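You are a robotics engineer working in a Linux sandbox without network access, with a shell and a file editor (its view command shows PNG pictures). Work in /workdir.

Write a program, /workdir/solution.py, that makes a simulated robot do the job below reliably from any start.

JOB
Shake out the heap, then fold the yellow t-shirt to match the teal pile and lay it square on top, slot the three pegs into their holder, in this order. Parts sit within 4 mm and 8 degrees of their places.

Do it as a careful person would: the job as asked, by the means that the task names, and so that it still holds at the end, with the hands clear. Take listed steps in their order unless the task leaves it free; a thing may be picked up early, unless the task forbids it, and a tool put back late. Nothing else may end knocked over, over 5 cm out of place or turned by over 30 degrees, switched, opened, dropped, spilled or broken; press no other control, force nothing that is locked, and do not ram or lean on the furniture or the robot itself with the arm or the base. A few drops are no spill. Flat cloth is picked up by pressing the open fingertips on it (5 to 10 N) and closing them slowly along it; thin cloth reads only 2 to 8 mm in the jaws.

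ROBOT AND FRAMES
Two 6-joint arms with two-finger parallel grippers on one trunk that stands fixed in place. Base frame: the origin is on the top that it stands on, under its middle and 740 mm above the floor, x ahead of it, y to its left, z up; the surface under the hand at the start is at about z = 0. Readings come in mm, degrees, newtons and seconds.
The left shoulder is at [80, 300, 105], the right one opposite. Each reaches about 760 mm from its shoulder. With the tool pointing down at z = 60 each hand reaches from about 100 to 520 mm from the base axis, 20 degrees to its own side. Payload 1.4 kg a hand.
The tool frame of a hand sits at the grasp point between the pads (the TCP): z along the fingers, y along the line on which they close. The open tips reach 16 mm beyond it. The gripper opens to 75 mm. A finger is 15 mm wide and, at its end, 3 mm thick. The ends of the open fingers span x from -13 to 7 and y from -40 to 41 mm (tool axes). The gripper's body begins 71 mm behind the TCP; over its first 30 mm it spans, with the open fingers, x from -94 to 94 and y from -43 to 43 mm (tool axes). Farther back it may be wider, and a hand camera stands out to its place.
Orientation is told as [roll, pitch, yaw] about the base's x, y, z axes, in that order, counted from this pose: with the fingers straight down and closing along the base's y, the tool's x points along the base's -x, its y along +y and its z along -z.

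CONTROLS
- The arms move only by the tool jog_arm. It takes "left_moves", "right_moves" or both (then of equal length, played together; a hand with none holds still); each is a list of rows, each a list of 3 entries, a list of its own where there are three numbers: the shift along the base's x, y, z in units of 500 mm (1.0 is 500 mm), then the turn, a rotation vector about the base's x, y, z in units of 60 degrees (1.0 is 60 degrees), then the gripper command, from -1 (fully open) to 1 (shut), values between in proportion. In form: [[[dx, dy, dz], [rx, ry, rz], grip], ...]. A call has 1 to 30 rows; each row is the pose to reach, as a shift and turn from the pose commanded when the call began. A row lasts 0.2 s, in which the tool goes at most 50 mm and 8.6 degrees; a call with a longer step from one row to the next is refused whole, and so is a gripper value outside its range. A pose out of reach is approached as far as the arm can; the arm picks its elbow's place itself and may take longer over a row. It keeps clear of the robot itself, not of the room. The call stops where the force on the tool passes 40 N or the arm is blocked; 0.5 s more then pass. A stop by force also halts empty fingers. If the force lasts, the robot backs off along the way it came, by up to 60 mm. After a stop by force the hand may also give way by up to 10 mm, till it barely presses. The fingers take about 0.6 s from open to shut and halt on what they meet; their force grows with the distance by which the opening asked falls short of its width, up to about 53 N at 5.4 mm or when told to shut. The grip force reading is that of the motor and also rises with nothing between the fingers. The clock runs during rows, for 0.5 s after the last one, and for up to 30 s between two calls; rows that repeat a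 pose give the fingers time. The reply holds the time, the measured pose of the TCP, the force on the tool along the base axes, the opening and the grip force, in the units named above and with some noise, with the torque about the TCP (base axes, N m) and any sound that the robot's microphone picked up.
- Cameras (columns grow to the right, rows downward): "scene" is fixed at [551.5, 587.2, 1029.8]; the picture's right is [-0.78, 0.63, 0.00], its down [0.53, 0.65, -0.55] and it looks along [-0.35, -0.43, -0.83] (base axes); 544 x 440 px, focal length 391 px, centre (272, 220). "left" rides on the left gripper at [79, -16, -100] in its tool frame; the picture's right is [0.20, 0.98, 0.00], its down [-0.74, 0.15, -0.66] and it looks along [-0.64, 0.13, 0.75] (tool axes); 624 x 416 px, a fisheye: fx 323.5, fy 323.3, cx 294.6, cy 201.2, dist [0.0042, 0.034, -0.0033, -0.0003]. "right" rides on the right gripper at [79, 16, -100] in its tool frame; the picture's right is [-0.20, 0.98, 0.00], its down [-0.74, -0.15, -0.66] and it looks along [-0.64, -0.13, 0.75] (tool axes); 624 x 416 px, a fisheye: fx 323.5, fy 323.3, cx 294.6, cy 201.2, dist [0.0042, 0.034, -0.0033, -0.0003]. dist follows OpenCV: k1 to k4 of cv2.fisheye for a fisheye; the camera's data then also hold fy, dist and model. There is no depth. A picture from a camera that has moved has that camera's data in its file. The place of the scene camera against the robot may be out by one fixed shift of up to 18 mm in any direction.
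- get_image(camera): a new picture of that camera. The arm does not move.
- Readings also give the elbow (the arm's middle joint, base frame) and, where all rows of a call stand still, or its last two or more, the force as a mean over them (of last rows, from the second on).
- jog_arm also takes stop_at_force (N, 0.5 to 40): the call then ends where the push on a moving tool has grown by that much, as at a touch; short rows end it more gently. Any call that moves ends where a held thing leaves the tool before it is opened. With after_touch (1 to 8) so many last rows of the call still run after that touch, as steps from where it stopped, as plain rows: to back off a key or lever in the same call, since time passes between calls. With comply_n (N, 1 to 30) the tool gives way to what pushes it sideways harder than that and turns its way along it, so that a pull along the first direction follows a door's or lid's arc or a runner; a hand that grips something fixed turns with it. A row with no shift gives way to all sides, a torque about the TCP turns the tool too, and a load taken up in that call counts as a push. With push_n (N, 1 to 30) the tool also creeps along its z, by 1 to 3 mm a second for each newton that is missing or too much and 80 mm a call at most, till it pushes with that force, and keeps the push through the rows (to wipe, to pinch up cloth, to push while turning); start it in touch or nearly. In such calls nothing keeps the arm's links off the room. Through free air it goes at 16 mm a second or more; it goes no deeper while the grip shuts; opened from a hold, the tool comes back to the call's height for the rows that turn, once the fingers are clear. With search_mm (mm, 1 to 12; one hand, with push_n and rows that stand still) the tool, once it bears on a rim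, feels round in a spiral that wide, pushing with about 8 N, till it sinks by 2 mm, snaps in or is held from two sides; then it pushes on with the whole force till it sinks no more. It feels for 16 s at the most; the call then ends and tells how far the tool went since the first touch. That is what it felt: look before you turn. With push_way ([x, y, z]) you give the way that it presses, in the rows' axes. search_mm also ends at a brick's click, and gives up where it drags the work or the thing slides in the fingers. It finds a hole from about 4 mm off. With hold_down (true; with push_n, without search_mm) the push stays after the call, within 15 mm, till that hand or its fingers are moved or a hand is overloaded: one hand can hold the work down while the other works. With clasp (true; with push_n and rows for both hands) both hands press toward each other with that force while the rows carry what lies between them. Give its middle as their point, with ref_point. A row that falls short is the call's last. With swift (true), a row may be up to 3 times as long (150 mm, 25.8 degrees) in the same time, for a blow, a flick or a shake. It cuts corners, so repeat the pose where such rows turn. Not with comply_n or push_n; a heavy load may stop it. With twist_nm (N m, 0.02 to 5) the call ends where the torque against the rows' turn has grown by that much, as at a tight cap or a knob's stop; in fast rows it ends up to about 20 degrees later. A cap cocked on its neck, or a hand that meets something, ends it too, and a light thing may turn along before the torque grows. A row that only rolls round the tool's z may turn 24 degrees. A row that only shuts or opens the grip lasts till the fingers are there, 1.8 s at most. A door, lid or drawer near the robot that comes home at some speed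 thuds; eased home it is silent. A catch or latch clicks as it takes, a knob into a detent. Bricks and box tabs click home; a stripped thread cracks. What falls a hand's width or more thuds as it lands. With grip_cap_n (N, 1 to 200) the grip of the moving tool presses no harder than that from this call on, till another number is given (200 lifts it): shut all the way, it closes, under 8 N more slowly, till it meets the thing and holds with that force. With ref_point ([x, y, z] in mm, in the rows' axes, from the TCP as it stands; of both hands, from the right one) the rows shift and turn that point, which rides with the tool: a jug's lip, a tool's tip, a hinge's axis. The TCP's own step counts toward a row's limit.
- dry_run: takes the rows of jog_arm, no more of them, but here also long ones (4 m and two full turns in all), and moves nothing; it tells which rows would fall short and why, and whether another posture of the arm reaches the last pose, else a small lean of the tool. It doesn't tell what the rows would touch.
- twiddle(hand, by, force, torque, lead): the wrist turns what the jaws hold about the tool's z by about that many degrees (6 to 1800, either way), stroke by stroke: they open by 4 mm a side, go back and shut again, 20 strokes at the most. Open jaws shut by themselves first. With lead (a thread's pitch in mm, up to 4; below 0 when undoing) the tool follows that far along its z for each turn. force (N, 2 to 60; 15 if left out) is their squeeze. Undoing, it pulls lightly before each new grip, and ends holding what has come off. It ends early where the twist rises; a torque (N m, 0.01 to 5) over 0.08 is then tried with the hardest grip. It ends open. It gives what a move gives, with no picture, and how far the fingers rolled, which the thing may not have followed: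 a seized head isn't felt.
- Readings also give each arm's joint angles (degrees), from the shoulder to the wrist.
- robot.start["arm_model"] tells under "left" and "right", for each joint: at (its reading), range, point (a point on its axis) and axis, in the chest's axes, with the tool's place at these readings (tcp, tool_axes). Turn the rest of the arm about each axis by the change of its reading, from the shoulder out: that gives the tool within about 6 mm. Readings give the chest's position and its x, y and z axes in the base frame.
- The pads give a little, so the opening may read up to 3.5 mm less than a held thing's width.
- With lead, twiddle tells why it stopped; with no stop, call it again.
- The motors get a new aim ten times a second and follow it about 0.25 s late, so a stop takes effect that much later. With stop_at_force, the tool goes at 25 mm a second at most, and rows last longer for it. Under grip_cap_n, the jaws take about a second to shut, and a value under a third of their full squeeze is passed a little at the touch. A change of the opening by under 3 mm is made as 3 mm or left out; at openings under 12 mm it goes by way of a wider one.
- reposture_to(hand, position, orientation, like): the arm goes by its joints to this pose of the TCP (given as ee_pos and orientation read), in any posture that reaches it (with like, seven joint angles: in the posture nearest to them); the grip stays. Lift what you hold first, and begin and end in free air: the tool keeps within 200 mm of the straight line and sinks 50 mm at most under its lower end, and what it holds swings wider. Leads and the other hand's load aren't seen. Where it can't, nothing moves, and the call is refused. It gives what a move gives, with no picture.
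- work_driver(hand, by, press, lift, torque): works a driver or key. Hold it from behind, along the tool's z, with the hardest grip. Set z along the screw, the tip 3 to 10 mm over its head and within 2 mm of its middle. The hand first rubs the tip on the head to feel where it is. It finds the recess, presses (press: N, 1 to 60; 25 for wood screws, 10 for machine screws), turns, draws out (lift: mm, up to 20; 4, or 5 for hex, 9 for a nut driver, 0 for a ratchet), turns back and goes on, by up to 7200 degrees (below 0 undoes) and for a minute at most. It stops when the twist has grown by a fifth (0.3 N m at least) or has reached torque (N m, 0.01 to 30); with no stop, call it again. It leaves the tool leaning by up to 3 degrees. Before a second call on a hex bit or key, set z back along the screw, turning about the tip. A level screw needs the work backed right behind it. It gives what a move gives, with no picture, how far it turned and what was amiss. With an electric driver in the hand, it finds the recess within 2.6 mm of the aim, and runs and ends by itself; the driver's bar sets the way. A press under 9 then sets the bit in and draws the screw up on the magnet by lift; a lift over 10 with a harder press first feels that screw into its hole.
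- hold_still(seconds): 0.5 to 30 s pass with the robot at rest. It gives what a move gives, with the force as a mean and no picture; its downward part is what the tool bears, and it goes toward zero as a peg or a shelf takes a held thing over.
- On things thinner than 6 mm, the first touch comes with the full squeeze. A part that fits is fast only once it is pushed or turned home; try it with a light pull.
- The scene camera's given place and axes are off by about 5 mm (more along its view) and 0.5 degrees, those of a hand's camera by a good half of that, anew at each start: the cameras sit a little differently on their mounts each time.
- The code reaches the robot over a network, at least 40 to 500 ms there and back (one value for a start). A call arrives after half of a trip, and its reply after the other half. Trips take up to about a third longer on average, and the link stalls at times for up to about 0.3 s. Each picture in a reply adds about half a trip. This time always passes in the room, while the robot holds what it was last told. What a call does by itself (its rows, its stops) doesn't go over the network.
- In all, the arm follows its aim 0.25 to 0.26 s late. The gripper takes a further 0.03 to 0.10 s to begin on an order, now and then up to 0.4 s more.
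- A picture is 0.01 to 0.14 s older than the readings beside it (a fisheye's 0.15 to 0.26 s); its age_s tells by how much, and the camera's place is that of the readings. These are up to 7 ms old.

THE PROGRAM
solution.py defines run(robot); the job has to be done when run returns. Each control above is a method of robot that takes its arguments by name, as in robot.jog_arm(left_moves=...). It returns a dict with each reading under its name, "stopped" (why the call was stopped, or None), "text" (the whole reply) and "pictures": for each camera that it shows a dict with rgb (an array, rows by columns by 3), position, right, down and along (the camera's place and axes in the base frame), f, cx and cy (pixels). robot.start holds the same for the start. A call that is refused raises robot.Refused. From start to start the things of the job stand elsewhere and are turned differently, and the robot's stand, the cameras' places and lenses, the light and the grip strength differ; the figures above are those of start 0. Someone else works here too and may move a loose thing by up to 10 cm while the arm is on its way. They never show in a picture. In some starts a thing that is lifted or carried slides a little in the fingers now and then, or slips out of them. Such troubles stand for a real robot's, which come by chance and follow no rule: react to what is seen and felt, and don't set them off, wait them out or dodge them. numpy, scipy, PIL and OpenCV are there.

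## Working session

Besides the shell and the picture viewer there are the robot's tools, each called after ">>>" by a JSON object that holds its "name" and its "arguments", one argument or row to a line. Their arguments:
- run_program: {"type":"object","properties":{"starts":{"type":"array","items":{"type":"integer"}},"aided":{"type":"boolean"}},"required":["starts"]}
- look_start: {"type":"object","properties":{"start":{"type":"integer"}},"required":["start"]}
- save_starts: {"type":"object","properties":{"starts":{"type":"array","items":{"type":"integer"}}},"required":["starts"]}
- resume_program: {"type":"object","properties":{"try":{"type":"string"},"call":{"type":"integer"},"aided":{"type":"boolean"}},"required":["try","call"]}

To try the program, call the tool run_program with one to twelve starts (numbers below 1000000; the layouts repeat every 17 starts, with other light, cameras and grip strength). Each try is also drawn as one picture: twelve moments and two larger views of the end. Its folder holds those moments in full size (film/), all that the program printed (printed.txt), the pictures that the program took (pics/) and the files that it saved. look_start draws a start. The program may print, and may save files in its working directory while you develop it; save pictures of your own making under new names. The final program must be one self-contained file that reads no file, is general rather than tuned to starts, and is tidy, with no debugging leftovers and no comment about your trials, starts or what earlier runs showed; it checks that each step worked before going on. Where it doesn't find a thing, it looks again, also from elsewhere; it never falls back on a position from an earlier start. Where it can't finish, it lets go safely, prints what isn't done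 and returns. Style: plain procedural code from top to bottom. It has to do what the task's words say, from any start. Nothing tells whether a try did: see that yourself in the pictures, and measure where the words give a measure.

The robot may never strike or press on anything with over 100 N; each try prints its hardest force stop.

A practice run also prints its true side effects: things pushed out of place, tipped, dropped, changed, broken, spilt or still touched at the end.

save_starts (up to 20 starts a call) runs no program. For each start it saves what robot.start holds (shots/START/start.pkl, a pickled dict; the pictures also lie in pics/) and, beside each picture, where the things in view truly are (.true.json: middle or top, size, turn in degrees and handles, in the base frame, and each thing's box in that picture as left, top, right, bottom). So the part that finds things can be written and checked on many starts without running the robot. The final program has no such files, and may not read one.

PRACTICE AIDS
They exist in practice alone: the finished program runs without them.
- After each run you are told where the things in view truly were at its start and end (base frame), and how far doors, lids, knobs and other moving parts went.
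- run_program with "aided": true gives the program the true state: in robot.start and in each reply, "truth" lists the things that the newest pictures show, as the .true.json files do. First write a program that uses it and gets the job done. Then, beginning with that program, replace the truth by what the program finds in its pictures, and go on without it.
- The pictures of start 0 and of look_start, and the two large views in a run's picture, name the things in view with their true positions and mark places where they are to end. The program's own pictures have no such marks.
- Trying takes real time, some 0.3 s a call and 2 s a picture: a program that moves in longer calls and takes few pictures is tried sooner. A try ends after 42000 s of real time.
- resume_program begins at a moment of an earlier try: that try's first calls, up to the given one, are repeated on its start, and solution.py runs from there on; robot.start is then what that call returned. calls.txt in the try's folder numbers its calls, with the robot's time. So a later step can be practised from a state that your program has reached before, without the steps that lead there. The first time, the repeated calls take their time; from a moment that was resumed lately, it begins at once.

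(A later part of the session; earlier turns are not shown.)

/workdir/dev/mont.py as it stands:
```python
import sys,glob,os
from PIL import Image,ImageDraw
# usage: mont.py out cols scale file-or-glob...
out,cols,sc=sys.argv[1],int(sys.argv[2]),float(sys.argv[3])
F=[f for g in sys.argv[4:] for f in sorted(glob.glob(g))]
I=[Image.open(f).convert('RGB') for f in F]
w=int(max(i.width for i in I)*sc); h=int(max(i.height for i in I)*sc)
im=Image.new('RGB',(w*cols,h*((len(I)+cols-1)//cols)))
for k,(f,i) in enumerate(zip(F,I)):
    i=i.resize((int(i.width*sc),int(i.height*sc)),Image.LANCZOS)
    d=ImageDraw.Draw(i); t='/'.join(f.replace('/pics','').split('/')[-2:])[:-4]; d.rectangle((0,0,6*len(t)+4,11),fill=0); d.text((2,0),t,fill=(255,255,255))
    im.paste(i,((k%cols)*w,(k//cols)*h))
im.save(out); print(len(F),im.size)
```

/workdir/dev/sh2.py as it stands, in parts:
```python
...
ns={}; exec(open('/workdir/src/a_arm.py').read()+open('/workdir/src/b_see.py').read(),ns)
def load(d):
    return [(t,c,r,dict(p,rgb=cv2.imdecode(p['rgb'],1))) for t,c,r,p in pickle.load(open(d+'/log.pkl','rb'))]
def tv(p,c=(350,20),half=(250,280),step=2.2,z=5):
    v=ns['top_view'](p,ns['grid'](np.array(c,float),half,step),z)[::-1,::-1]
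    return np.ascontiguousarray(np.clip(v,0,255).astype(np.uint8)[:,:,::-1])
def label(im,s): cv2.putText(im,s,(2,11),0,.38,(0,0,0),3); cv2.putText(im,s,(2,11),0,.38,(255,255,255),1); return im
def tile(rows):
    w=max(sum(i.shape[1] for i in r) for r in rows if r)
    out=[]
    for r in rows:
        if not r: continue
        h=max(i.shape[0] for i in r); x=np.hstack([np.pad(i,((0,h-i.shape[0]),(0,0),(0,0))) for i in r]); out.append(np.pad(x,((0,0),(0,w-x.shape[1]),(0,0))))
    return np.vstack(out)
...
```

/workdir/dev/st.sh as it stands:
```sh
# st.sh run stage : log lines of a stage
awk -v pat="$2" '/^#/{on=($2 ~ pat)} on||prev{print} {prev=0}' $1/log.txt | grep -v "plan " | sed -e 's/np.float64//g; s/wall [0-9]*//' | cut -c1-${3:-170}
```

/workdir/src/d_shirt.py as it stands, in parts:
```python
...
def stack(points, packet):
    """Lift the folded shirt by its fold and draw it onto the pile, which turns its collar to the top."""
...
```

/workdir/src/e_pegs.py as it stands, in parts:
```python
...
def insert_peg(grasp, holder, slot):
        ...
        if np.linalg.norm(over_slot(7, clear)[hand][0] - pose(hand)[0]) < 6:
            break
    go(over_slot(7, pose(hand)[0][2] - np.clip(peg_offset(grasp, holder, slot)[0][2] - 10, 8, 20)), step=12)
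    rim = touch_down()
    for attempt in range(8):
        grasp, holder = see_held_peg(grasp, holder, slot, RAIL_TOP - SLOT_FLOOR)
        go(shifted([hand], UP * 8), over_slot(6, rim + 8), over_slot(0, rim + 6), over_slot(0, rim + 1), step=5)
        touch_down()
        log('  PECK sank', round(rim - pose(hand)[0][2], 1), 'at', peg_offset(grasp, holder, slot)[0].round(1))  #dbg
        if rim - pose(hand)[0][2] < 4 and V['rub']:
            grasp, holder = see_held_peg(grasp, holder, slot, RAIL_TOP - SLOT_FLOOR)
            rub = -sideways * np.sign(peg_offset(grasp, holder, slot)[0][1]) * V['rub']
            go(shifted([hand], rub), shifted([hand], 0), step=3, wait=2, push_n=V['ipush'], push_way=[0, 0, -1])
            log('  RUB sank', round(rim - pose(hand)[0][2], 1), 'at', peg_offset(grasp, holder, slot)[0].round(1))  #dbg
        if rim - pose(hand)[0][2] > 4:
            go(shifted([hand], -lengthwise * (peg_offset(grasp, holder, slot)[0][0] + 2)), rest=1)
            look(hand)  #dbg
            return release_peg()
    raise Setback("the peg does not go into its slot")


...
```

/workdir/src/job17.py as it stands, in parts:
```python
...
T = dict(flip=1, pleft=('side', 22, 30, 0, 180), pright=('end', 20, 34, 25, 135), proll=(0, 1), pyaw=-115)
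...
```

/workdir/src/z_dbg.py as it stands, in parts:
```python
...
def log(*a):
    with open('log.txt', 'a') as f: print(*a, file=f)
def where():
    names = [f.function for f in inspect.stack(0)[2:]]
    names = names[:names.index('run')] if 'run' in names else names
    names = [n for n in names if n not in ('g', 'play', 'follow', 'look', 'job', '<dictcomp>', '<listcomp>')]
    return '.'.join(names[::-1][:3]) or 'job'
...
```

View /tmp/a.jpg

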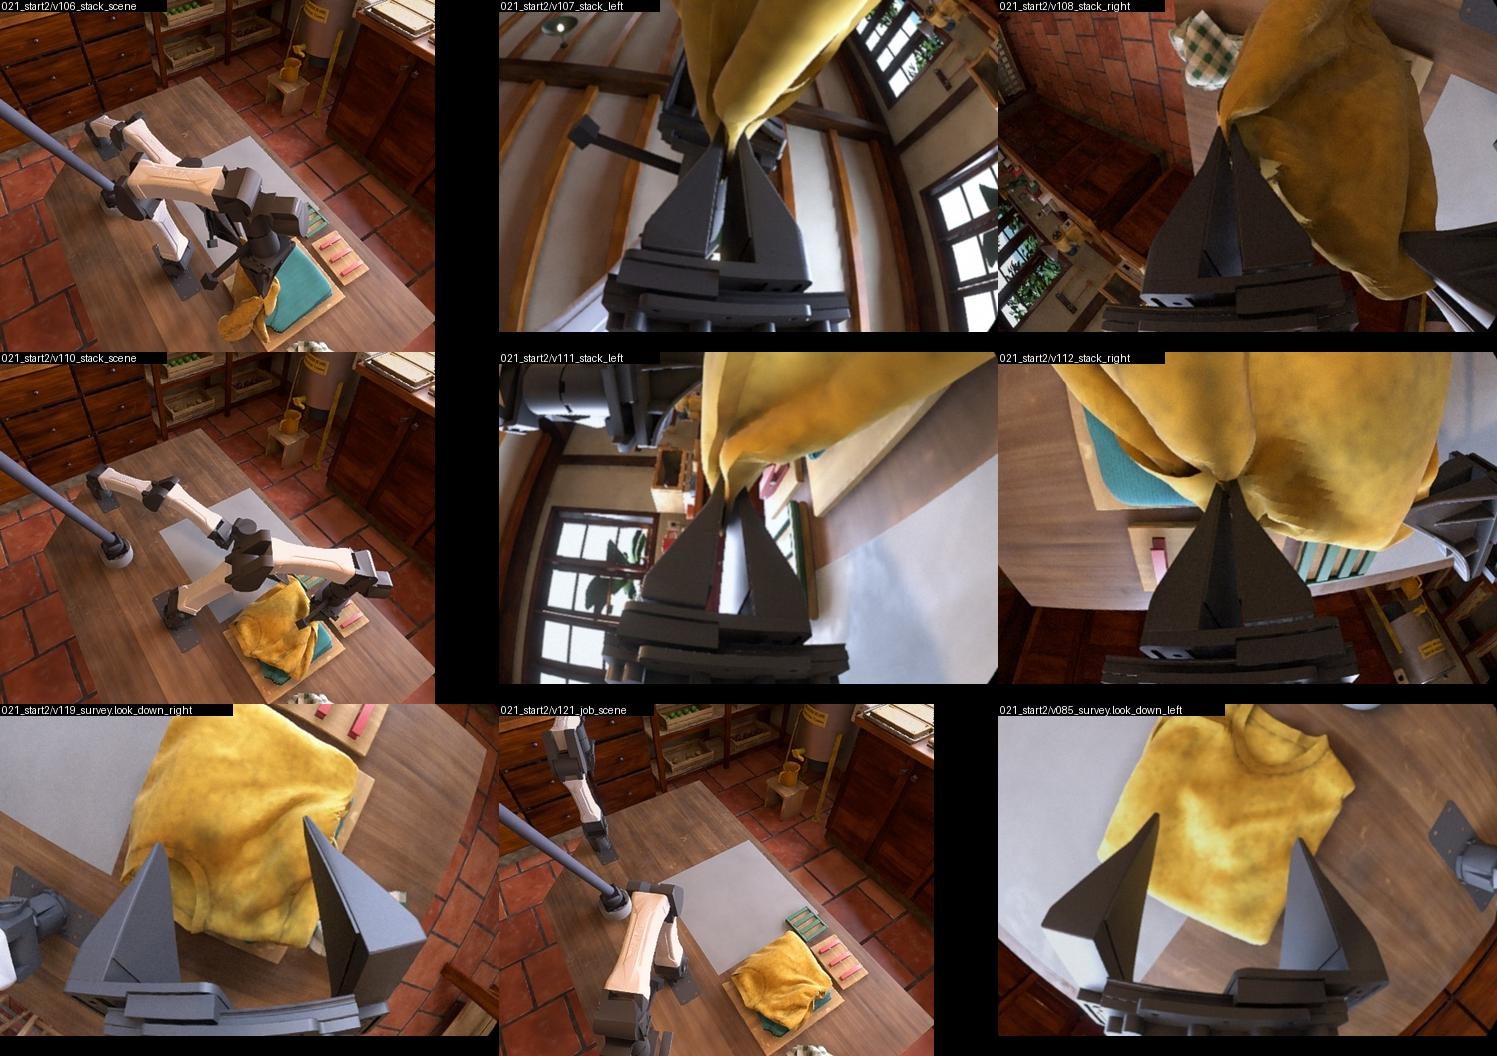

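```bash
cd /workdir && cat src/fake.py | head -100; for s in 1 13 15 16 2 0 6 12 3 5; do echo "== $s"; sh dev/st.sh runs/021_start$s fold_sides 150 | grep -A2 -E "^#.*take" | grep -E "left|right" | grep -E "w [0-9]\." | sed 's/  */ /g'; done
```

```text
import pickle, json, numpy as np, sys, os, cv2, time
from scipy.spatial.transform import Rotation as Rot
sys.path.insert(0,'/workdir/dev'); import cam
class Refused(Exception): pass
def sym(pts,x0,y0): return np.array([(x0+s,y0+t) for t,s in pts]+[(x0+s,y0-t) for t,s in pts[::-1]],float)
FLAT=[(160,0),(160,262),(205,258),(242,338),(135,395),(55,428),(0,410)]
def rect(c,yaw,l,w):
    u=np.array([np.cos(np.radians(yaw)),np.sin(np.radians(yaw))]); v=np.array([-u[1],u[0]])
    return np.array([np.array(c[:2])+u*a*l/2+v*b*w/2 for a,b in((1,1),(1,-1),(-1,-1),(-1,1))])
class Fake:
    Refused=Refused
    def __init__(s,i,ns):
        s.ns=ns; s.start=pickle.load(open(f'/workdir/shots/{i}/start.pkl','rb'))
        s.T=s.start['truth']=json.load(open(f'/workdir/shots/{i}/pics/000_scene.true.json'))['things']
        s.r=dict(s.start); s.r['text']=''; s.bad=[]; s.stage='heap'; s.drag=np.zeros(2); s.hook(); s.shut=False; s.gap=[]
        t=[t for t in s.T if 'teal' in t['name']][0]; s.pile=np.array(t['centre'][:2]); s.yaw=t['yaw']-90
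        s.mount={}
        for h in('left','right'):
            p,R=s.pose(h); c=s.start['pictures'][h]; s.mount[h]={k:R.T@(np.array(c[k])-(p if k=='position' else 0)) for k in('position','right','down','along')}
        s.rays={}
    def pose(s,h): return np.array(s.r[h+'_ee_pos']),Rot.from_euler('xyz',s.r[h+'_orientation'],degrees=True).as_matrix()@np.diag([-1.,1,-1])
    def shirt(s):
        V=s.ns['V']; sk=s.ns['state'].get('skew',0); y=8*sk; k=s.stage
        if k=='heap': return np.array([t for t in s.T if 'yellow' in t['name']][0]['corners'])[:,:2]+s.drag,0,2
        if k=='s1': return sym([(158,0),(158,250),(200,240),(245,315)],240,y),0,2
        if k=='cross': return sym(FLAT,0,0)@np.array([[0,1],[-1,0]])+[310,24],0,2
        y=0; hx=V.get('hemx',160); P=sym(FLAT,0,0); T=lambda P: P@s.ns['turn'](s.ns['UP'],sk)[:2,:2].T+s.ns['lane'](0)
        if k=='flat': return T(P),0,2
        sg=1 if V.get('order',['left'])[0]=='left' else -1; P[:,1]=y+sg*np.minimum(sg*(P[:,1]-y),94)
        if k=='f1': return T(P),0,3
        P[:,1]=np.clip(P[:,1],y-94,y+94)
        if k=='f2': return T(P),0,3
        if k=='half': return T(rect((318 if V['flip'] else 105,0),0,210,176)),0,5
        return rect(s.pile,s.yaw,226,188),52,0
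    def hook(s):
        import inspect
        def wrap(name,after):
            f=s.ns[name]
            def g(*a,**k):
                r=f(*a,**k); after([x.function for x in inspect.stack(0)]); return r
            s.ns[name]=g
        def lg(names):
            if 'take' in names: return
            if 'take_heap' in names: s.drag=s.drag+s.ns['pose'](list(s.ns['state']['grip'])[-1])[0][:2]-list(s.ns['state']['grip'].values())[-1]['p']
            for n,k in dict(shake_and_lay='s1',lay_crosswise='cross',lay_in_lane='flat',fold_side='f2' if s.stage=='f1' else 'f1',fold_in_half='half',stack='on').items():
                if n in names: s.stage=k
        wrap('let_go',lg)
        s.ns['neckline']=lambda *a: (0 if s.stage!='s1' or s.ns['V']['A'] else 3,None)
    def jog_arm(s,swift=False,**kw):
        r=dict(s.r); n=0; TIP=s.ns['TIP']; tr={}
        for h in('left','right'):
            v=kw.get(h+'_moves'); p0,R0=s.pose(h); tr[h]=[(p0+R0@TIP,R0)]*30
            if not v: continue
            assert 1<=len(v)<=30 and n in(0,len(v)); n=len(v); pl,Rl=p0,R0
            for j,(d,w,g) in enumerate(v):
                p=p0+np.array(d)*500; R=Rot.from_rotvec(np.array(w)*60,degrees=True).as_matrix()@R0
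                k=3 if swift else 1
                assert np.linalg.norm(p-pl)<=50*k and np.degrees(Rot.from_matrix(R@Rl.T).magnitude())<=8.6*k,(h,p,pl,np.degrees(Rot.from_matrix(R@Rl.T).magnitude()))
                q=s.ns['joints'](h,p+R@TIP,R)
                if (q<[-148,-88,24,-88,-88,-118]).any() or (q>[173,118,175,88,88,118]).any() or min(q[2]-127,q[2]+.35*q[3]-150)>0: s.bad.append((r['time_s'],h,p.round().tolist(),q.round().tolist()))
                if h=='right' and kw.get('push_n') and g<0 and (s.stage in('half','on')) and 'push_board' in [x.function for x in __import__('inspect').stack(0)]:
                    d=(p[:2]-s.pile)[1]
                    if abs(d)<114: s.pile=s.pile+[0,d-np.sign(d)*114]
                pl,Rl=p,R; tr[h][j]=(p+R@TIP,R)
            r[h+'_ee_pos']=p.round(2).tolist(); r[h+'_orientation']=Rot.from_matrix(R@np.diag([-1.,1,-1])).as_euler('xyz',degrees=True).round(2).tolist()
            r[h+'_grip_width']=max(3.9,(1-g)*37.5)
        B=[s.ns['balls'](h,np.array([s.ns['joints'](h,*a) for a in tr[h][:n]])) for h in('left','right')]; RAD=s.ns['RADII']
        g=s.ns['gap'](*B).min(); pole=min((np.linalg.norm(b[...,:2],axis=-1)-RAD).min() for b in B); low=min((b[:,:-1,2]-RAD[:-1]).min() for b in B)
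        if g<28 or pole<48 or low<2: s.gap.append((r['time_s'],round(g),round(pole),round(low)))
        shut=min(r['left_grip_width'],r['right_grip_width'])<4
        s.shut=shut
        r['time_s']=round(r['time_s']+n*.2+.7,1); s.r=r
        return r
    def get_image(s,camera):
        c={k:(np.array(v) if isinstance(v,list) else v) for k,v in s.start['pictures'][camera].items()}
        if camera!='scene':
            p,R=s.pose(camera)
            for k,v in s.mount[camera].items(): c[k]=R@v+(p if k=='position' else 0)
        im=np.zeros_like(c['rgb']); im[:]=(150,105,70); P,z,lay=s.shirt()
        def draw(P,z,col):
            Q=np.concatenate([np.linspace(a,b,30) for a,b in zip(P,np.roll(P,-1,0))])
            cv2.fillPoly(im,[np.clip(cam.project(c,np.c_[Q,np.full(len(Q),z)]),-2e3,2e3).astype(np.int32)],col)
        if z==0:
            for k in(0,6,12,18,24)[:lay]: draw(P,k,(235,190,60))
        for k in(8,20,30,40,50): draw(rect(s.pile,s.yaw,214,174),k,(70,160,165))
        t=[t for t in s.T if 'holder' in t['name']][0]; draw(rect(t['centre'],t['yaw'],94,100),16,(70,130,90))
        if z: draw(P,z+10,(235,190,60))
        c['rgb']=im; s.r=dict(s.r,time_s=round(s.r['time_s']+.4,1))
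        return {'pictures':{camera:c},'truth':s.T}
    def hold_still(s,seconds): return s.r
if __name__=='__main__':
    import warnings; warnings.simplefilter('ignore')
    os.makedirs('/tmp/fk',exist_ok=True); os.chdir('/tmp/fk'); os.system('rm -f *.jpg')
    for i in sys.argv[1:]:
        ns={}; exec(compile(open('/workdir/solution.py').read(),'/workdir/solution.py','exec'),ns); t=time.time()
        open('log.txt','w'); f=Fake(int(i),ns); ns['V']['A']=int(i)%17 in (0,2,3,5,6,7,9,10,11,14); ns['run'](f); print('END',i,f.r['time_s'],'cpu %.0f'%(time.time()-t),'bad',list({b[0]:b for b in f.bad}.values())[:12],'gap',f.gap,flush=True); os.system('grep -E "SETBACK|STOP" log.txt|head -3')
== 1
 left [ 4.767e+02 2.262e+02 -2.000e-01] err [-2. 5. -5.] [-5.5, 0.6, -1.5] F [-4.8, 2.6, 8.4] w 2.0
 right [182. 146.9 6.5] err [ 0. 11. -5.] [1.5, 37.1, -32.4] F [3.8, 2.6, 7.9] w 1.7
 right [ 449.8 -178.8 1.1] err [-2. -2. -2.] [5.9, 0.3, -0.6] F [3.6, -1.6, 11.8] w 2.0
 left [ 200.2 -138.6 13.7] err [ 4. -14. -2.] [1.8, -50.6, -39.7] F [-2.0, -1.5, 7.2] w 2.0
== 13
 left [487.9 193.8 1.6] err [-2. 4. -2.] [-5.5, -0.4, 3.1] F [-2.9, 4.2, 9.5] w 2.7
 right [181.4 151.8 15.7] err [-0. 8. 0.] [3.5, 38.6, -31.8] F [-0.1, -2.0, 7.0] w 2.0
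 right [ 500.3 -172.5 3.7] err [-1. -4. 0.] [5.6, -6.1, 2.5] F [-3.9, -2.7, 7.4] w 4.4
 left [ 208.6 -161.8 15.8] err [ 1. -9. -5.] [13.1, -52.8, -78.5] F [-2.9, 0.5, 5.4] w 3.9
== 15
 left [4.832e+02 2.016e+02 3.000e-01] err [-2. 3. -1.] [-5.8, -0.5, 1.8] F [-3.5, 2.7, 9.4] w 2.2
 right [189.7 152.1 6.2] err [ 1. 11. -10.] [3.5, 36.8, -35.1] F [3.0, 0.1, 7.7] w 2.3
 right [ 464. -169.6 1.8] err [-2. -2. -4.] [5.9, 0.5, 2.6] F [-3.9, -3.3, 8.6] w 2.3
 left [ 190.5 -179. 15.3] err [-7. -4. -1.] [11.6, -51.8, -93.5] F [-4.0, 4.6, 5.4] w 1.6
== 16
 left [487.6 170.5 2.2] err [-3. 5. -6.] [-4.8, -2.5, -0.4] F [-4.3, 3.8, 8.0] w 3.0
 right [197.9 178.7 19.6] err [-8. 2. -1.] [-13.2, -51.8, 93.4] F [-6.5, -10.9, 10.2] w 0.0
 right [200.7 149.5 9.7] err [ 5. 13. -1.] [8.1, 35.9, -40.4] F [5.3, 2.0, 8.6] w 2.7
 right [ 455.5 -173. 1.1] err [-2. -2. -1.] [5.9, 0.5, 0.4] F [-3.5, -4.2, 8.2] w 5.1
 left [ 171.1 -168.8 21.2] err [ 1. -9. 1.] [7.3, -52.0, -66.8] F [-1.0, -0.4, 4.5] w 0.0
 left [ 177.7 -161.3 20.9] err [ 0. -6. 0.] [12.6, -51.0, -73.5] F [-0.7, 0.5, 5.2] w 1.9
== 2
 left [523.7 180.5 3.7] err [-2. 4. -2.] [-6.0, -8.9, 2.9] F [-5.8, 3.3, 7.4] w 3.1
 right [186.9 153.4 16.2] err [ 4. 11. 1.] [2.5, 41.4, -30.7] F [4.0, 3.9, 9.7] w 1.9
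 right [ 525.5 -166.5 5.1] err [-1. -4. -0.] [5.7, -10.8, 3.0] F [-6.6, -4.4, 7.1] w 1.6
 left [ 194.5 -147.9 12.5] err [ 0. -11. -2.] [-4.8, 38.4, 32.3] F [3.6, -2.0, 8.4] w 1.8
== 0
 left [437.8 259.8 1.1] err [-2. 3. -3.] [-5.5, 0.4, 12.1] F [-2.5, 2.3, 9.5] w 2.4
 right [147.2 164.1 16.8] err [-1. 11. 2.] [-1.6, -36.6, 65.8] F [-1.5, -0.6, 5.5] w 4.2
 right [ 533.2 -117.4 4.5] err [ 2. -2. -3.] [6.3, -16.5, 11.7] F [-3.6, -3.7, 6.7] w 2.2
 left [ 217.2 -140.3 14.9] err [ 2. -10. -0.] [11.8, -52.6, -74.8] F [-2.7, -0.6, 9.3] w 2.2
== 6
 left [446.4 247.7 -0.8] err [-2. 3. -2.] [-5.6, 0.5, 4.4] F [2.7, 1.9, 10.3] w 1.7
 right [168.9 117.7 7.5] err [ 2. 11. -4.] [-1.4, -33.5, 27.5] F [-2.7, 2.3, 7.8] w 2.9
 right [ 484. -204.1 1.7] err [-2. -4. -3.] [5.4, -1.6, 4.5] F [3.8, -1.4, 12.0] w 2.6
 left [ 196.5 -172.8 15.5] err [ -4. -15. -1.] [7.5, -53.8, -68.7] F [-3.9, 0.5, 8.9] w 2.6
== 12
 left [446.9 259.4 1.8] err [-3. 2. -2.] [-5.5, -0.3, 11.3] F [-1.3, 2.4, 9.2] w 3.1
 right [176.9 172.9 14.1] err [ 3. 11. -3.] [-7.0, -46.1, 63.0] F [-1.9, 1.0, 5.1] w 2.3
 right [ 502.8 -106.4 2.6] err [ 2. -3. -2.] [5.5, -11.7, 11.4] F [0.7, -2.3, 8.0] w 2.7
 left [ 222.6 -160.5 20.1] err [ 0. -12. 0.] [-29.7, -44.7, -9.3] F [-0.7, -0.8, 6.2] w 0.0
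 left [ 210.5 -171.5 21.2] err [ 6. -7. -2.] [29.2, -50.7, -119.3] F [-0.3, 2.8, 7.9] w 0.0
 left [ 220.5 -173.3 16.1] err [ 0. -11. 2.] [40.8, 24.4, 178.7] F [-0.8, -0.2, 5.9] w 0.0
== 3
 left [494.2 203.4 3. ] err [-3. 3. -1.] [-5.6, -1.9, 2.9] F [4.8, 1.0, 11.1] w 2.8
 right [180.3 145.2 17.7] err [ 1. 10. 0.] [-4.3, -43.9, 52.9] F [-1.1, 0.9, 7.1] w 2.2
 right [ 531.9 -195.1 5. ] err [-0. -3. -3.] [6.0, -11.6, 3.1] F [4.0, -1.1, 10.6] w 2.2
 left [ 191.2 -186.1 14.1] err [ 1. -7. -2.] [14.0, -52.4, -81.4] F [-2.2, 0.6, 5.4] w 1.6
== 5
 right [ 5.235e+02 -1.943e+02 4.000e-01] err [ -3. -22. -9.] [1.2, -8.7, -3.6] F [3.7, -5.9, 12.4] w 0.0
 left [ 181.1 -185.8 25.9] err [-7. -5. 0.] [10.7, -51.8, -76.4] F [-4.1, 1.2, 6.6] w 0.0
 right [ 524. -154.5 2. ] err [ 0. -5. -2.] [5.3, -9.5, -4.4] F [-4.9, -3.7, 9.3] w 1.8
 left [ 183.3 -160. 19.9] err [ 6. -8. 2.] [-15.7, 38.8, 36.0] F [4.2, -1.7, 9.9] w 2.9
 left [454.1 169.6 1. ] err [-2. 6. -2.] [-5.4, 0.7, -4.3] F [3.8, 2.7, 12.7] w 2.2
 right [219.5 109.1 13.1] err [-1. 14. -3.] [-2.3, -50.2, 23.8] F [-5.5, 3.1, 6.4] w 0.0
 right [219.3 102.7 13. ] err [-2. 13. -7.] [-2.9, -50.8, 23.7] F [-3.5, 2.5, 6.5] w 0.0
 right [218.8 96.9 12.7] err [-3. 15. -7.] [-2.6, -50.7, 22.6] F [-3.7, 2.8, 5.2] w 0.0
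```

```bash
cd /workdir && cat > dev/loc.py <<'E'
import sys; sys.path.insert(0,'/workdir/dev')
from sh2 import *
from scipy.spatial.transform import Rotation as Rot
from scipy.optimize import least_squares
project,grid,top_view,sample=[ns[k] for k in('project','grid','top_view','sample')]
def rd(r,h):
    R=Rot.from_euler('xyz',r[h+'_orientation'],degrees=True).as_matrix()@ns['TOOL_DOWN']
    return np.array(r[h+'_ee_pos'])+R@ns['TIP'],R
def moved(pic,p,c):
    Q=Rot.from_rotvec(c[3:],degrees=True).as_matrix()
    return dict(pic,position=p+c[:3]+Q@(np.array(pic['position'])-p),**{k:Q@np.array(pic[k]) for k in('right','down','along')})
def chroma(rgb):
    l=np.log(np.asarray(rgb,np.float32)+12)
    return np.dstack([l[...,1]-l[...,2],l[...,0]-l[...,1]])
def rays(pic,step):
    h,w=pic['rgb'].shape[:2]; v,u=np.mgrid[4:h-4:step,4:w-4:step]
    x,y=(u-pic['cx'])/pic['f'],(v-pic['cy'])/pic['fy']; r=np.hypot(x,y)+1e-9; th=r.copy()
    for _ in range(5): th=r/np.polyval(list(pic['dist'])[::-1]+[1],th**2)
    return u.ravel(),v.ravel(),np.stack([x/r*np.sin(th),y/r*np.sin(th),np.cos(th)],-1).reshape(-1,3)
def ground(pic,d,z=1.5):
    D=d@np.array([pic['right'],pic['down'],pic['along']]); e=np.array(pic['position'])
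    return e[:2]+D[:,:2]*((z-e[2])/np.minimum(D[:,2:],-.02)),D[:,2]
C0,H,ST=np.array([300.,0]),(330,700),2
def locate(scene,pic,r,h,c=None,mask=None):
    p,R=rd(r,h); ns['state']['readings']=r
    G=grid(C0,H,ST); view=top_view(scene,G,1.5); ref=chroma(view)
    bright=view.max(-1)
    ok=(bright>45)&(G[...,0]<570)&(G[...,0]>60)&(np.linalg.norm(G-[60,300],axis=-1)>130)&(np.linalg.norm(G-[60,-300],axis=-1)>130)&(np.linalg.norm(G,axis=-1)>90)
    ok&=~ns['morph'](ns['teal'](view,2),cv2.MORPH_DILATE,25)
    if mask is not None: ok&=mask(G)
    u,v,d=rays(pic,4); rgb=cv2.GaussianBlur(np.float32(pic['rgb']),(0,0),1.0)
    free=np.zeros(rgb.shape[:2],np.uint8); free[:-90]=1
    for side in(1,-1):
        cs=[(x,side*(r[h+'_grip_width']/2+y),dp) for dp,w,t in((3,11,6),(-35,17,14),(-75,24,30)) for x in(-w,w) for y in(-3,t)]
        cv2.fillConvexPoly(free,cv2.convexHull(np.column_stack(project(pic,p+np.array(cs)@R.T)).astype(np.int32)),0)
    c=np.zeros(6) if c is None else c
    def look(m,xy):
        q=np.float32((xy-C0+H)/ST); return cv2.remap(m,q[None,:,1],q[None,:,0],cv2.INTER_LINEAR)[0]
    for blur in(16,10,6,3,2):
        xy,dz=ground(moved(pic,p,c),d); use=(free[v,u]>0)&(dz<-.22)&(look(np.float32(ok),xy)>.99)&(rgb[v,u].max(-1)>40)&(rgb[v,u].min(-1)<245)
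        if use.sum()<300: return None
        rb=cv2.GaussianBlur(ref,(0,0),blur/ST); obs=chroma(rgb[v[use],u[use]][None])[0]; dd=d[use]
        a=look(rb,xy[use]); A=np.c_[obs,np.ones(len(obs))]; w=np.ones(len(A))
        for _ in range(4):
            M=np.linalg.lstsq(A*w[:,None],a*w[:,None],rcond=None)[0]; w=1/(1+(np.linalg.norm(A@M-a,axis=1)/.1)**2)
        tgt=A@M; wt=np.clip(-dz[use]*1.5,0,1)[:,None]
        def res(x):
            e=(look(rb,ground(moved(pic,p,x),dd)[0])-tgt)*wt
            return np.r_[(np.tanh(e/.35)*.35).ravel(),x*[.01,.01,.03,.05,.05,.05]]
        for _ in range(6):
            e=res(c); J=np.array([(res(c+k)-res(c-k))/2/k.sum() for k in np.diag([1,1,1,.3,.3,.3])]).T
            c=c-np.linalg.solve(J.T@J,J.T@e)
    cov=np.linalg.inv(J.T@J)*.3**2
    return c,np.sqrt(np.diag(cov)),np.sqrt(np.mean(e**2)),use.sum(),J.T@J
if __name__=='__main__':
    d=sys.argv[1]; L=load(d); ims=[]
    for t,cm,r,p in L:
        if cm=='scene': scene=p; continue
        if not re.search(sys.argv[2],t): continue
        out=locate(scene,p,r,cm)
        if out is None: continue
        c,sd,rms,n,_=out; P,R=rd(r,cm)
        print('#%d %s %s'%(r['n'],t[:22],cm[0]),P.round().astype(int),np.round(r[cm+'_orientation']).astype(int),'d',c[:3].round().astype(int),c[3:].round(1),'sd',sd[:3].round(1),sd[3:].round(1),'rms %.3f'%rms,n)
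        ctr=ground(p,np.array([[0,-.3,1.]]))[0][0]; a=tv(scene,ctr,(200,200),2,1.5); b=tv(moved(p,P,c),ctr,(200,200),2,1.5)
        ck=(np.indices(a.shape[:2])//25).sum(0)%2==0; ims.append(label(np.where(ck[...,None]&(b.max(-1)>0)[...,None],b,a),'#%d'%r['n']))
    cv2.imwrite('/tmp/a.jpg',tile([ims[i:i+7] for i in range(0,len(ims),7)]))
E
time python dev/loc.py runs/021_start1 'lane|front|fold|survey.look'
```

```text
#5 choose_lane.look_down r [ 434 -426  152] [   7   31 -115] d [ 18 -18  18] [-3.1  1.1 -3.2] sd [3.  4.6 2.2] [1.5 0.9 0.4] rms 0.067 4901
#30 shake_out.front_is_up. l [492  20 118] [-8 31 74] d [ 24 -21  -5] [3.3 5.1 1.8] sd [0.6 1.1 1.3] [0.4 0.3 0.2] rms 0.050 6863
#32 shake_out.lay_in_lane. l [313 140  59] [  6  -1 -87] d [5 8 4] [-0.1  3.2  0.8] sd [0.7 0.6 0.8] [0.3 0.2 0.2] rms 0.046 8578
#33 shake_out.lay_in_lane. r [ 306 -124   56] [-6  0 92] d [  6 -12   1] [0.6 1.4 3. ] sd [0.6 0.7 0.5] [0.4 0.2 0.2] rms 0.057 8737
#43 shake_out.front_is_up. l [519   7 124] [-7 32 85] d [ 18 -10  -7] [-0.1  3.2  2.4] sd [0.9 1.4 1.4] [0.3 0.3 0.2] rms 0.039 6380
#45 fold_sides.fold_side.t l [477 214  52] [-6  0  0] d [  1 -15   8] [1.1 3.1 0.5] sd [0.8 0.5 0.9] [0.2 0.7 0.4] rms 0.045 7771
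#46 fold_sides.fold_side.t r [217 158  70] [ -2  36 -46] d [11  7  7] [-0.7  0.5  1.2] sd [1.6 1.3 1.6] [0.8 0.6 0.2] rms 0.028 7516
#54 fold_sides.fold_side.t r [ 462 -210   58] [6 0 0] d [ 10 -12  -5] [-0.6 -1.8  1.2] sd [0.5 0.5 0.4] [0.1 0.4 0.1] rms 0.067 7957
#55 fold_sides.fold_side.t l [ 152 -114   59] [  5 -34 -55] d [ 10 -15 -28] [ 4.6 -3.8  3.4] sd [1.3 1.4 1. ] [0.5 0.6 0.7] rms 0.056 5690
#64 survey.look_down r [410  -5 189] [  7  31 -74] d [ 12 -18  11] [ 2.9 -2.8  1.4] sd [1.4 2.2 1. ] [0.6 0.3 0.1] rms 0.078 6364
#66 fold_in_half.take.pinc l [535  92  61] [-12 -19  -2] d [  7 -14  -3] [2.1 5.4 4.1] sd [1.5 0.7 1.3] [0.5 1.1 0.5] rms 0.052 5522
#67 fold_in_half.take.pinc r [544 -69  68] [ 13 -22   9] d [ 15 -15  -5] [-0.9  3.4  2.4] sd [2.  0.6 2.4] [0.7 1.2 0.7] rms 0.055 4035
#76 survey.look_down l [248   0 145] [-7 32 34] d [  4 -41  -5] [ 7.9 -1.4  3.7] sd [1.8 2.  0.9] [0.7 0.6 0.2] rms 0.069 7150
#104 survey.look_down r [ 278 -518  178] [   7   31 -144] d [-30 -16 -93] [ 9.2 -7.4  2.9] sd [1.4 1.1 1. ] [0.5 0.7 0.3] rms 0.119 5476
real	0m4.055s
user	0m3.888s
sys	0m0.180s
```

View /tmp/a.jpg

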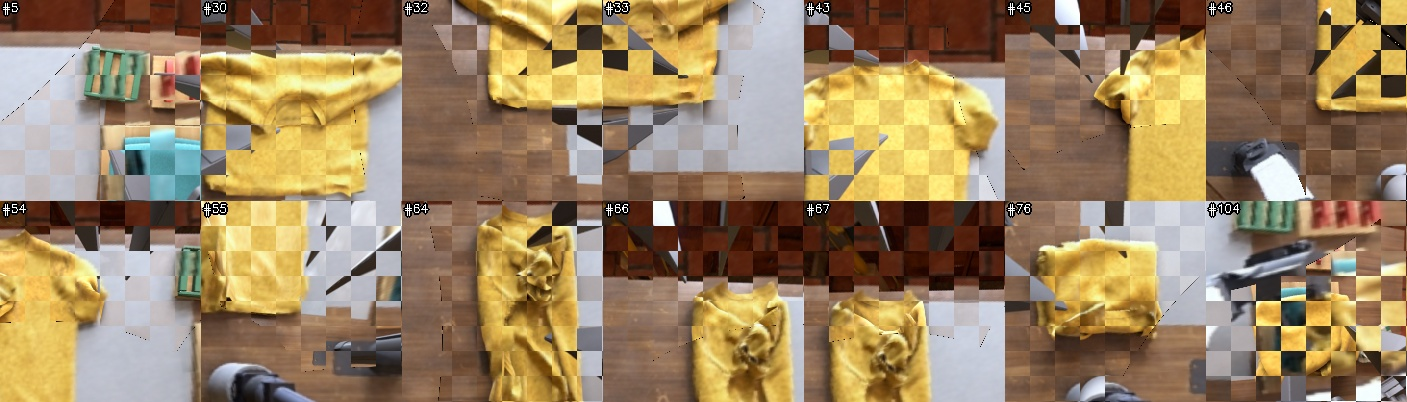

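```bash
cd /workdir && for s in 1 8 13 15 16 12 2 3 5 0 6; do echo "== $s"; sh dev/st.sh runs/021_start$s slot_pegs 200 | grep -E "PECK|RUB|SETBACK|STOPPED|seated|ground|stop" | sed -E 's/PECK sank/P/; s/RUB sank/R/; s/ at \[ *([-0-9.]+) +([-0-9.]+) .*/(\2)/; s/seated ([-0-9]+).0 .* aside/S\1/; s/misfit/m/; s/ground/\nG/' | tr '\n' ' ' | sed 's/  */ /g; s/ G/\n G/g'; echo; done
```

```text
== 1

 G 8.0 delta 7.5 P -0.2(1.6) R 5.9(-7.1) S30 0.9 m 0.014
 G 8.8 delta 6.6 P -0.1(-0.2) R -0.0(3.) P -0.1(-1.9) R 4.9(1.7) S30 2.2 m 0.031 S0 0.7 m 0.022 S30 0.9 m 0.006 S0 0.6 m 0.031 STOPPED the holder or a peg is not in sight 
== 8

 G 9.4 delta 10.3 P 0.6(3.) P -0.2(-2.1) P 8.0(0.) S30 2.1 m 0.032 S30 1.1 m 0.032
 G 9.8 delta 7.8 P 0.1(1.8) P -0.2(-1.6) P 6.8(-0.) S30 0.7 m 0.023 S0 0.6 m 0.031 STOPPED the holder or a peg is not in sight 
== 13

 G 13.7 delta 8.3 P -0.3(0.8) R -0.3(-1.7) P -0.6(3.2) R 7.1(-2.8) S30 1.1 m 0.02
 G 16.3 delta 8.1 P -0.1(1.1) R -0.2(-2.2) P -0.1(4.7) R -0.2(3.7) P 0.2(3.6) R 7.2(-0.6) STOPPED the peg holder is not in sight 
== 15

 G 8.7 delta 9.1 P -0.3(3.5) R -0.9(-4.1) P -0.4(4.6) R -1.0(4.9) P -0.5(2.) R -0.8(1.7) P -0.5(2.) R 6.4(-1.1) S30 0.9 m 0.024
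 G 9.0 delta 7.8 P -0.3(2.9) R 5.9(-6.1) S30 1.6 m 0.025 S0 0.3 m 0.014
 G 10.2 delta 9.7 SETBACK the holder is not where it was seen S30 2.3 m 0.03 S0 0.5 m 0.023
 G -0.4 delta 10.0 P 0.4(-0.8) R 0.5(-0.3) P 0.1(1.7) R 7.4(-3.5) STOPPED not all pegs are in the holder 
== 16

 G 11.8 delta 7.1 P -0.2(1.5) R 0.1(1.2) P 0.1(2.5) R 6.1(0.3) S30 0.7 m 0.003
 G 13.7 delta 7.5 P -0.1(0.6) R -0.0(1.2) P 0.1(1.8) R 5.1(-1.2) S30 1.6 m 0.036 S0 0.8 m 0.011
 G 16.6 delta 0.6 S0 1.6 m 0.026
 G -0.5 delta 6.5 P 0.8(1.5) R 0.3(1.4) P 0.3(2.9) R 0.2(4.4) P 0.3(0.6) R 0.6(0.7) P 0.5(2.9) R 5.7(0.1) STOPPED not all pegs are in the holder 
== 12

 G 7.3 delta 7.3 P -0.4(2.8) R -0.1(-2.8) P -0.6(3.1) R 0.4(2.2) P -0.5(3.4) R 4.8(4.8) S30 0.1 m 0.027
 G 7.7 delta 8.8 P 0.1(3.) R 0.1(-3.9) P -0.0(4.5) R -0.0(3.1) P -0.1(3.4) R 0.9(2.1) P 0.2(3.7) R 6.6(5.4) S30 0.4 m 0.025 S0 1.0 m 0.018
 G 8.4 delta 10.3 P 0.2(1.8) R 8.3(-5.6) S30 0.4 m 0.019 S0 0.6 m 0.017 S-30 0.2 m 0.004 
== 2

 G 10.6 delta 6.5 P -0.3(1.4) R 0.2(-2.4) P -0.1(4.6) R 0.4(2.5) P 0.1(5.) R 4.1(-0.9) S30 1.2 m 0.052
 G 12.1 delta 6.4 P -0.2(0.9) SETBACK the holder is not where it was seen STOPPED the peg holder is not in sight 
== 3

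 G 12.8 delta 8.7 P 0.2(2.7) R -0.2(-1.6) P 0.3(3.7) R -0.2(3.4) P 0.2(2.5) R -0.2(3.6) P 0.2(1.9) R -0.2(3.7) P 0.7(2.2) R 0.1(0.8) P 0.2(2.1) R -0.0(2.3) P -0.0(1.6) R -0.2(1.2) P 0.1(2.7) R -0.2(3.9) SETBACK the peg does not go into its slot
 G 1.8 delta 6.6 P 0.2(0.4) R -0.6(-1.6) P -0.3(3.7) R -0.7(3.9) P -0.3(2.6) R 5.6(1.9) S-30 0.7 m 0.026
 G 15.6 delta 7.9 P -0.0(1.3) R -0.2(1.1) P 0.1(2.4) R 0.0(1.2) P -0.0(1.7) R 6.4(-1.7) S30 2.9 m 0.039 S-30 1.5 m 0.02
 G 18.8 delta 7.3 SETBACK the holder is not where it was seen STOPPED not all pegs are in the holder 
== 5

 G 10.3 delta 7.0 P 0.2(-0.1) P -0.4(0.7) P 0.1(0.2) P 5.3(-0.) S30 0.4 m 0.021
 G 11.3 delta 9.0 P -0.2(1.7) SETBACK the holder is not where it was seen S30 0.4 m 0.028
 G -0.1 delta 7.5 P -0.2(-0.) P -0.2(0.5) P -0.2(0.5) P -0.3(0.) P 0.9(0.9) P -0.2(0.2) P 0.0(1.3) P -0.3(0.6) SETBACK the peg does not go into its slot S30 0.2 m 0.023
 G 0.4 delta 6.4 P 6.6(0.) STOPPED not all pegs are in the holder 
== 0

 G 8.2 delta 6.9 P 0.2(2.2) R 0.2(-2.9) P 0.1(4.2) R 0.5(2.5) P -0.1(3.7) R 0.4(1.8) P -0.3(3.5) R 0.7(1.7) P -0.0(3.4) R 1.0(0.8) P -0.1(4.2) R 6.1(0.3) S30 0.6 m 0.051
 G 7.8 delta 9.5 P -0.5(2.2) R -0.5(-1.4) P -0.7(3.6) R 3.0(5.5) P -0.9(1.) R -0.4(-2.1) P -0.6(3.5) R -0.2(3.3) P -0.9(3.6) R 7.2(-1.) S30 0.3 m 0.041 S0 0.6 m 0.058
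 G 8.8 delta 8.2 P -0.3(1.9) R 0.1(1.1) P -0.2(1.1) R 5.5(-5.6) S30 0.4 m 0.042 S0 0.5 m 0.067 S-30 0.7 m 0.027 
== 6

 G 7.7 delta 8.8 P 7.9(-1.4) S30 0.9 m 0.026
 G 7.9 delta 8.9 P -0.0(0.5) R 7.4(-6.7) S30 0.8 m 0.025 S0 0.4 m 0.025
 G 7.8 delta 9.2 P 7.5(-1.) S30 2.3 m 0.031 S0 1.5 m 0.032 S-30 0.3 m 0.019 
```

```bash
cd /workdir && python dev/mont.py /tmp/a.jpg 3 0.8 'runs/021_start1/v171*' 'runs/021_start1/v177*' 'runs/021_start1/v179*' 'runs/021_start1/v181*' $(ls runs/021_start13/*survey_pegs* | tail -3) $(ls runs/021_start8/*survey_pegs_right* | tail -4 | head -2); sed -n '/^#170/,$p' runs/021_start1/log.txt | grep -E "^#|holder|red \[|seated" | cut -c1-140 | grep -v TRUTH
```

```text
9 (1497, 1056)
#170 slot_pegs.survey_pegs.fly t 302.2 wall 6386  
#172 slot_pegs.survey_pegs.find_holder t 304.8 wall 6394  
#174 slot_pegs.survey_pegs.find_holder t 306.7 wall 6399  
#176 slot_pegs.survey_pegs.fly t 309.1 wall 6406  
  holder [ 508.5 -397.4   -4.1] [-0.1  2.1 -7.4] misfit 0.069
  seated 30.0 [2.1 2.1 0. ] [-0.  -0.  -0.2] aside 2.2 misfit 0.031
  seated 0.0 [1.7 0.5 0. ] [-0.  -0.  -0.2] aside 0.7 misfit 0.022
  red [ 507. -370.] -10 76 27
  red [ 502. -401.] -10 76 23
  red [ 463. -588.] 0 21 11
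#178 slot_pegs.survey_pegs.fly t 311.8 wall 6415  
  holder [ 493.4 -408.4   -4.8] [-1.1  1.9 -7.4] misfit 0.047
  seated 30.0 [-0.5  0.5  0. ] [ 0.  -0.   0.6] aside 0.9 misfit 0.006
  seated 0.0 [ 0.2 -0.3  0. ] [ 0.  -0.   0.4] aside 0.6 misfit 0.031
  red [ 488. -404.] -6 74 20
  red [ 491. -374.] -6 72 17
#180 slot_pegs.survey_pegs.fly t 314.9 wall 6424  
#182 slot_pegs.survey_pegs.find_holder t 317.6 wall 6434  
STOPPED the holder or a peg is not in sight
```

View /tmp/a.jpg

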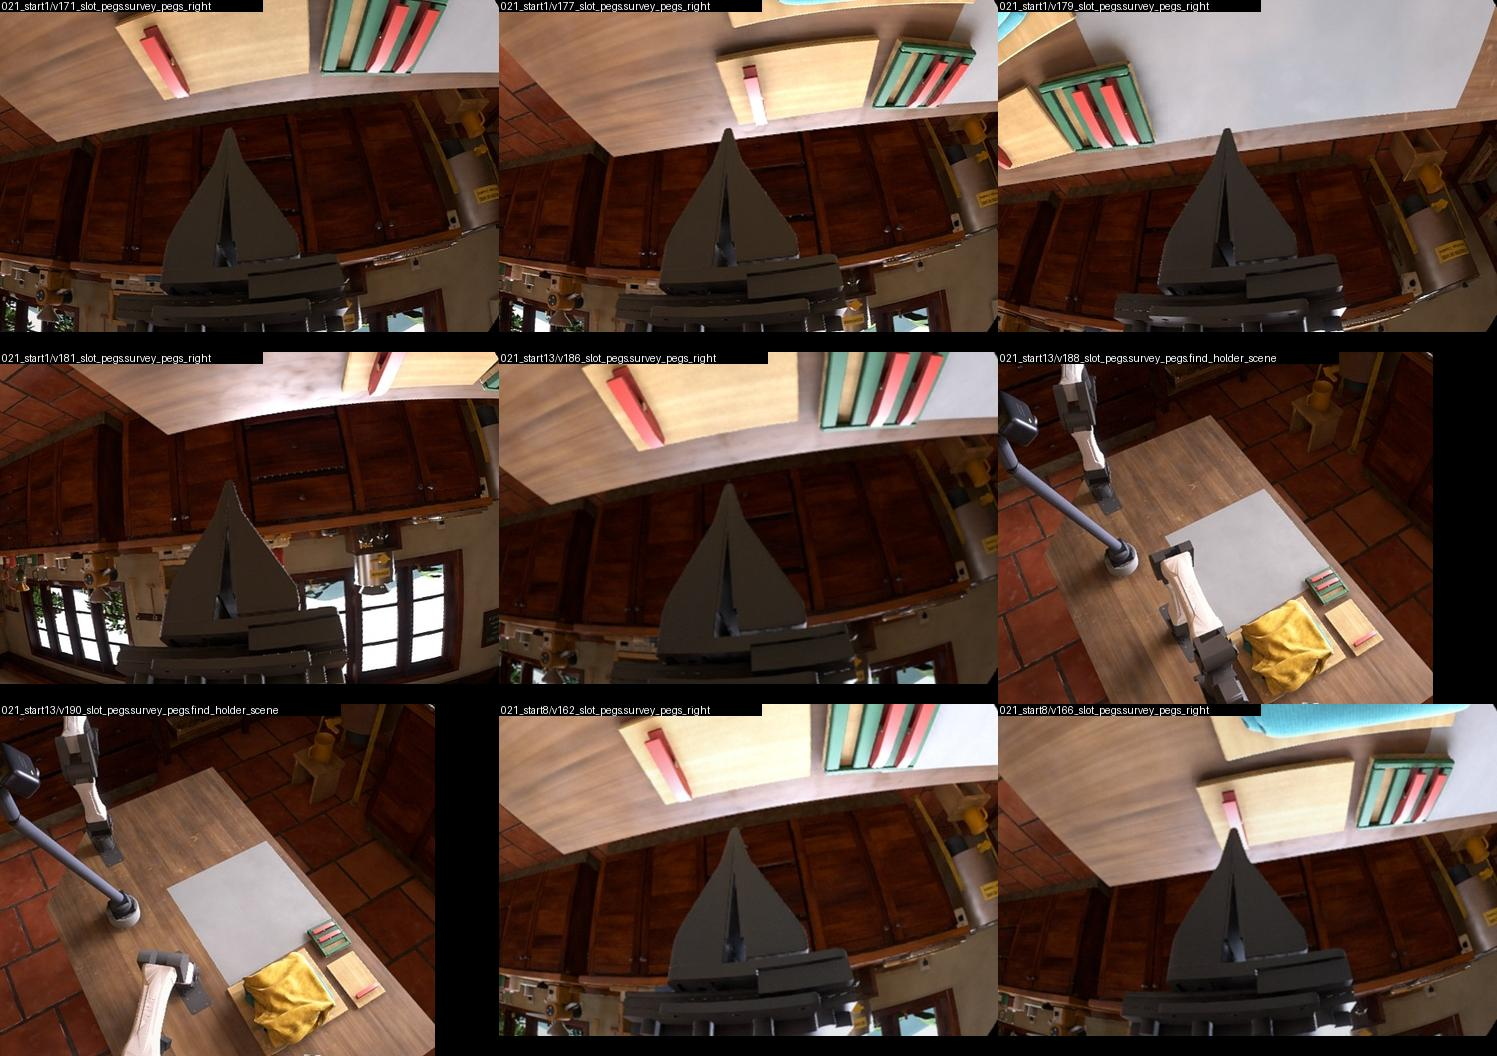

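```bash
cd /workdir && for s in 15 2 5 3; do echo == $s; grep -B9 "SETBACK the holder" runs/021_start$s/log.txt | grep -vE "fly \[" | sed -E "s/\('laund.*//" | cut -c1-190; done; L=""; for s in 15 2 5 3; do n=$(grep -B5 "SETBACK the holder" runs/021_start$s/log.txt | grep -o "TRUTH #[0-9]*" | tail -1 | tr -dc 0-9); L="$L runs/021_start$s/v$n*"; done; python dev/mont.py /tmp/a.jpg 2 1 $L
```

```text
== 15
  TRUTH #207 ('peg h', [497.0, -405.0, 8.0], 88.0, 0) ('red p', [501.0, -425.0, 43.0], 88.0, 1) ('red p', [498.0, -405.0, 17.0], 89.0, 0) ('red p', [498.0, -374.0, 17.0], 88.0, 0)
  holder [ 497.6 -406.    -3.8] [-1.   2.4 -1.5] misfit 0.047
  held None [-0.  10.5 30.9] 0.4 misfit 0.307 grasp [ 6.  -0.1  8.1]
#208 slot_pegs.insert_peg.go t 301.0 wall 6529  
    right [ 506.8 -428.9   27.8] err [ 2. -1.  3.] [-0.8, -20.6, -1.2] F [0.4, 0.2, 1.0] w 12.0
#209 slot_pegs.insert_peg.touch_down t 303.0 wall 6569  
    right [ 507.2 -428.8   25.2] err [ 0.  0. -3.] [-0.7, -20.9, -1.2] F [1.1, 0.1, 8.4] w 12.0
  TRUTH #210 ('peg h', [497.0, -405.0, 8.0], 88.0, 0) ('red p', [507.0, -429.0, 25.0], 88.0, 0) ('red p', [498.0, -405.0, 17.0], 89.0, 0) ('red p', [498.0, -374.0, 17.0], 88.0, 0)
  holder [ 497.  -406.    -5.4] [ 0.2  2.4 -1.4] misfit 0.4
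SETBACK the holder is not where it was seen
== 2
  holder [ 489.5 -394.8    3.1] [ 0.7 -0.9 -1.8] misfit 0.171
  held 8 [0.1 6.8 7.9] -0.1 misfit 0.156 grasp [ 5.3 -1.8  2.7]
#187 slot_pegs.insert_peg.go t 337.8 wall 7364  
    right [ 498.4 -392.6   23.2] err [ 2.  1. -1.] [0.3, -15.1, -2.3] F [3.9, 0.2, 9.5] w 12.0
#188 slot_pegs.insert_peg.touch_down t 340.0 wall 7375  
    right [ 498.3 -392.6   23.2] err [-0.  0.  0.] [0.3, -15.1, -2.3] F [1.9, 0.0, 7.6] w 12.0
  PECK sank -0.2 at [4.5 0.9 8.1]
  TRUTH #189 ('peg h', [494.0, -392.0, 8.0], 91.0, 0) ('red p', [490.0, -585.0, 17.0], 87.0, 0) ('red p', [498.0, -389.0, 25.0], 91.0, 1) ('red p', [495.0, -362.0, 16.0], 91.0, 0)
  holder [ 489.8 -396.1    3. ] [ 0.5 -0.7 -2.1] misfit 0.237
SETBACK the holder is not where it was seen
== 5
    right [ 498.4 -394.8   26. ] err [ 1.  1. -1.] [0.2, -17.4, -2.8] F [3.7, 0.7, 8.1] w 11.9
#147 slot_pegs.insert_peg.touch_down t 235.3 wall 5482  
    right [ 498.4 -394.5   25.8] err [ 0.  0. -0.] [0.2, -17.4, -2.8] F [2.4, -0.6, 7.5] w 11.9
  PECK sank -0.2 at [4.1 1.7 8.2]
  TRUTH #148 ('peg h', [497.0, -395.0, 8.0], 90.0, 0) ('red p', [505.0, -593.0, 17.0], 95.0, 0) ('red p', [500.0, -393.0, 25.0], 89.0, 0) ('red p', [497.0, -366.0, 16.0], 90.0, 0)
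  holder [ 495.2 -395.9   -1.5] [-0.5  1.3 -2.5] misfit 0.211
  holder [ 496.2 -395.9   -1. ] [-0.3 -0.3 -2.5] misfit 0.209
  holder [ 494.3 -395.4    3. ] [ 2.8  0.2 86.3] misfit 0.452
  holder [ 494.8 -394.8    4. ] [ -1.3  -0.  -92.7] misfit 0.448
SETBACK the holder is not where it was seen
== 3
  TRUTH #235 ('peg h', [494.0, -391.0, 8.0], 83.0, 0) ('red p', [493.0, -390.0, 43.0], 83.0, 1) ('red p', [498.0, -362.0, 17.0], 83.0, 0) ('red p', [492.0, -422.0, 17.0], 83.0, 0)
  holder [ 499.1 -399.6    3.7] [ 0.5 -2.8 -6.5] misfit 0.029
  held None [ 5.1  1.7 32.1] 0.5 misfit 0.51 grasp [ 3.2 -2.4  6.6]
#236 slot_pegs.insert_peg.go t 346.7 wall 9900  
    right [ 500.9 -389.7   32.4] err [-0.  1.  1.] [-0.5, -24.6, -6.4] F [1.9, -1.0, 3.4] w 12.0
#237 slot_pegs.insert_peg.touch_down t 348.8 wall 9948  
    right [ 500.6 -389.5   31. ] err [-0.  0. -1.] [-0.6, -24.9, -6.4] F [2.2, -1.0, 11.3] w 12.0
  TRUTH #238 ('peg h', [494.0, -391.0, 8.0], 83.0, 0) ('red p', [491.0, -385.0, 25.0], 82.0, 1) ('red p', [498.0, -362.0, 16.0], 83.0, 0) ('red p', [492.0, -422.0, 16.0], 83.0, 0)
  holder [ 497.9 -397.7    1.4] [ 0.1 -2.8 -6.4] misfit 0.202
SETBACK the holder is not where it was seen
4 (1248, 832)
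```

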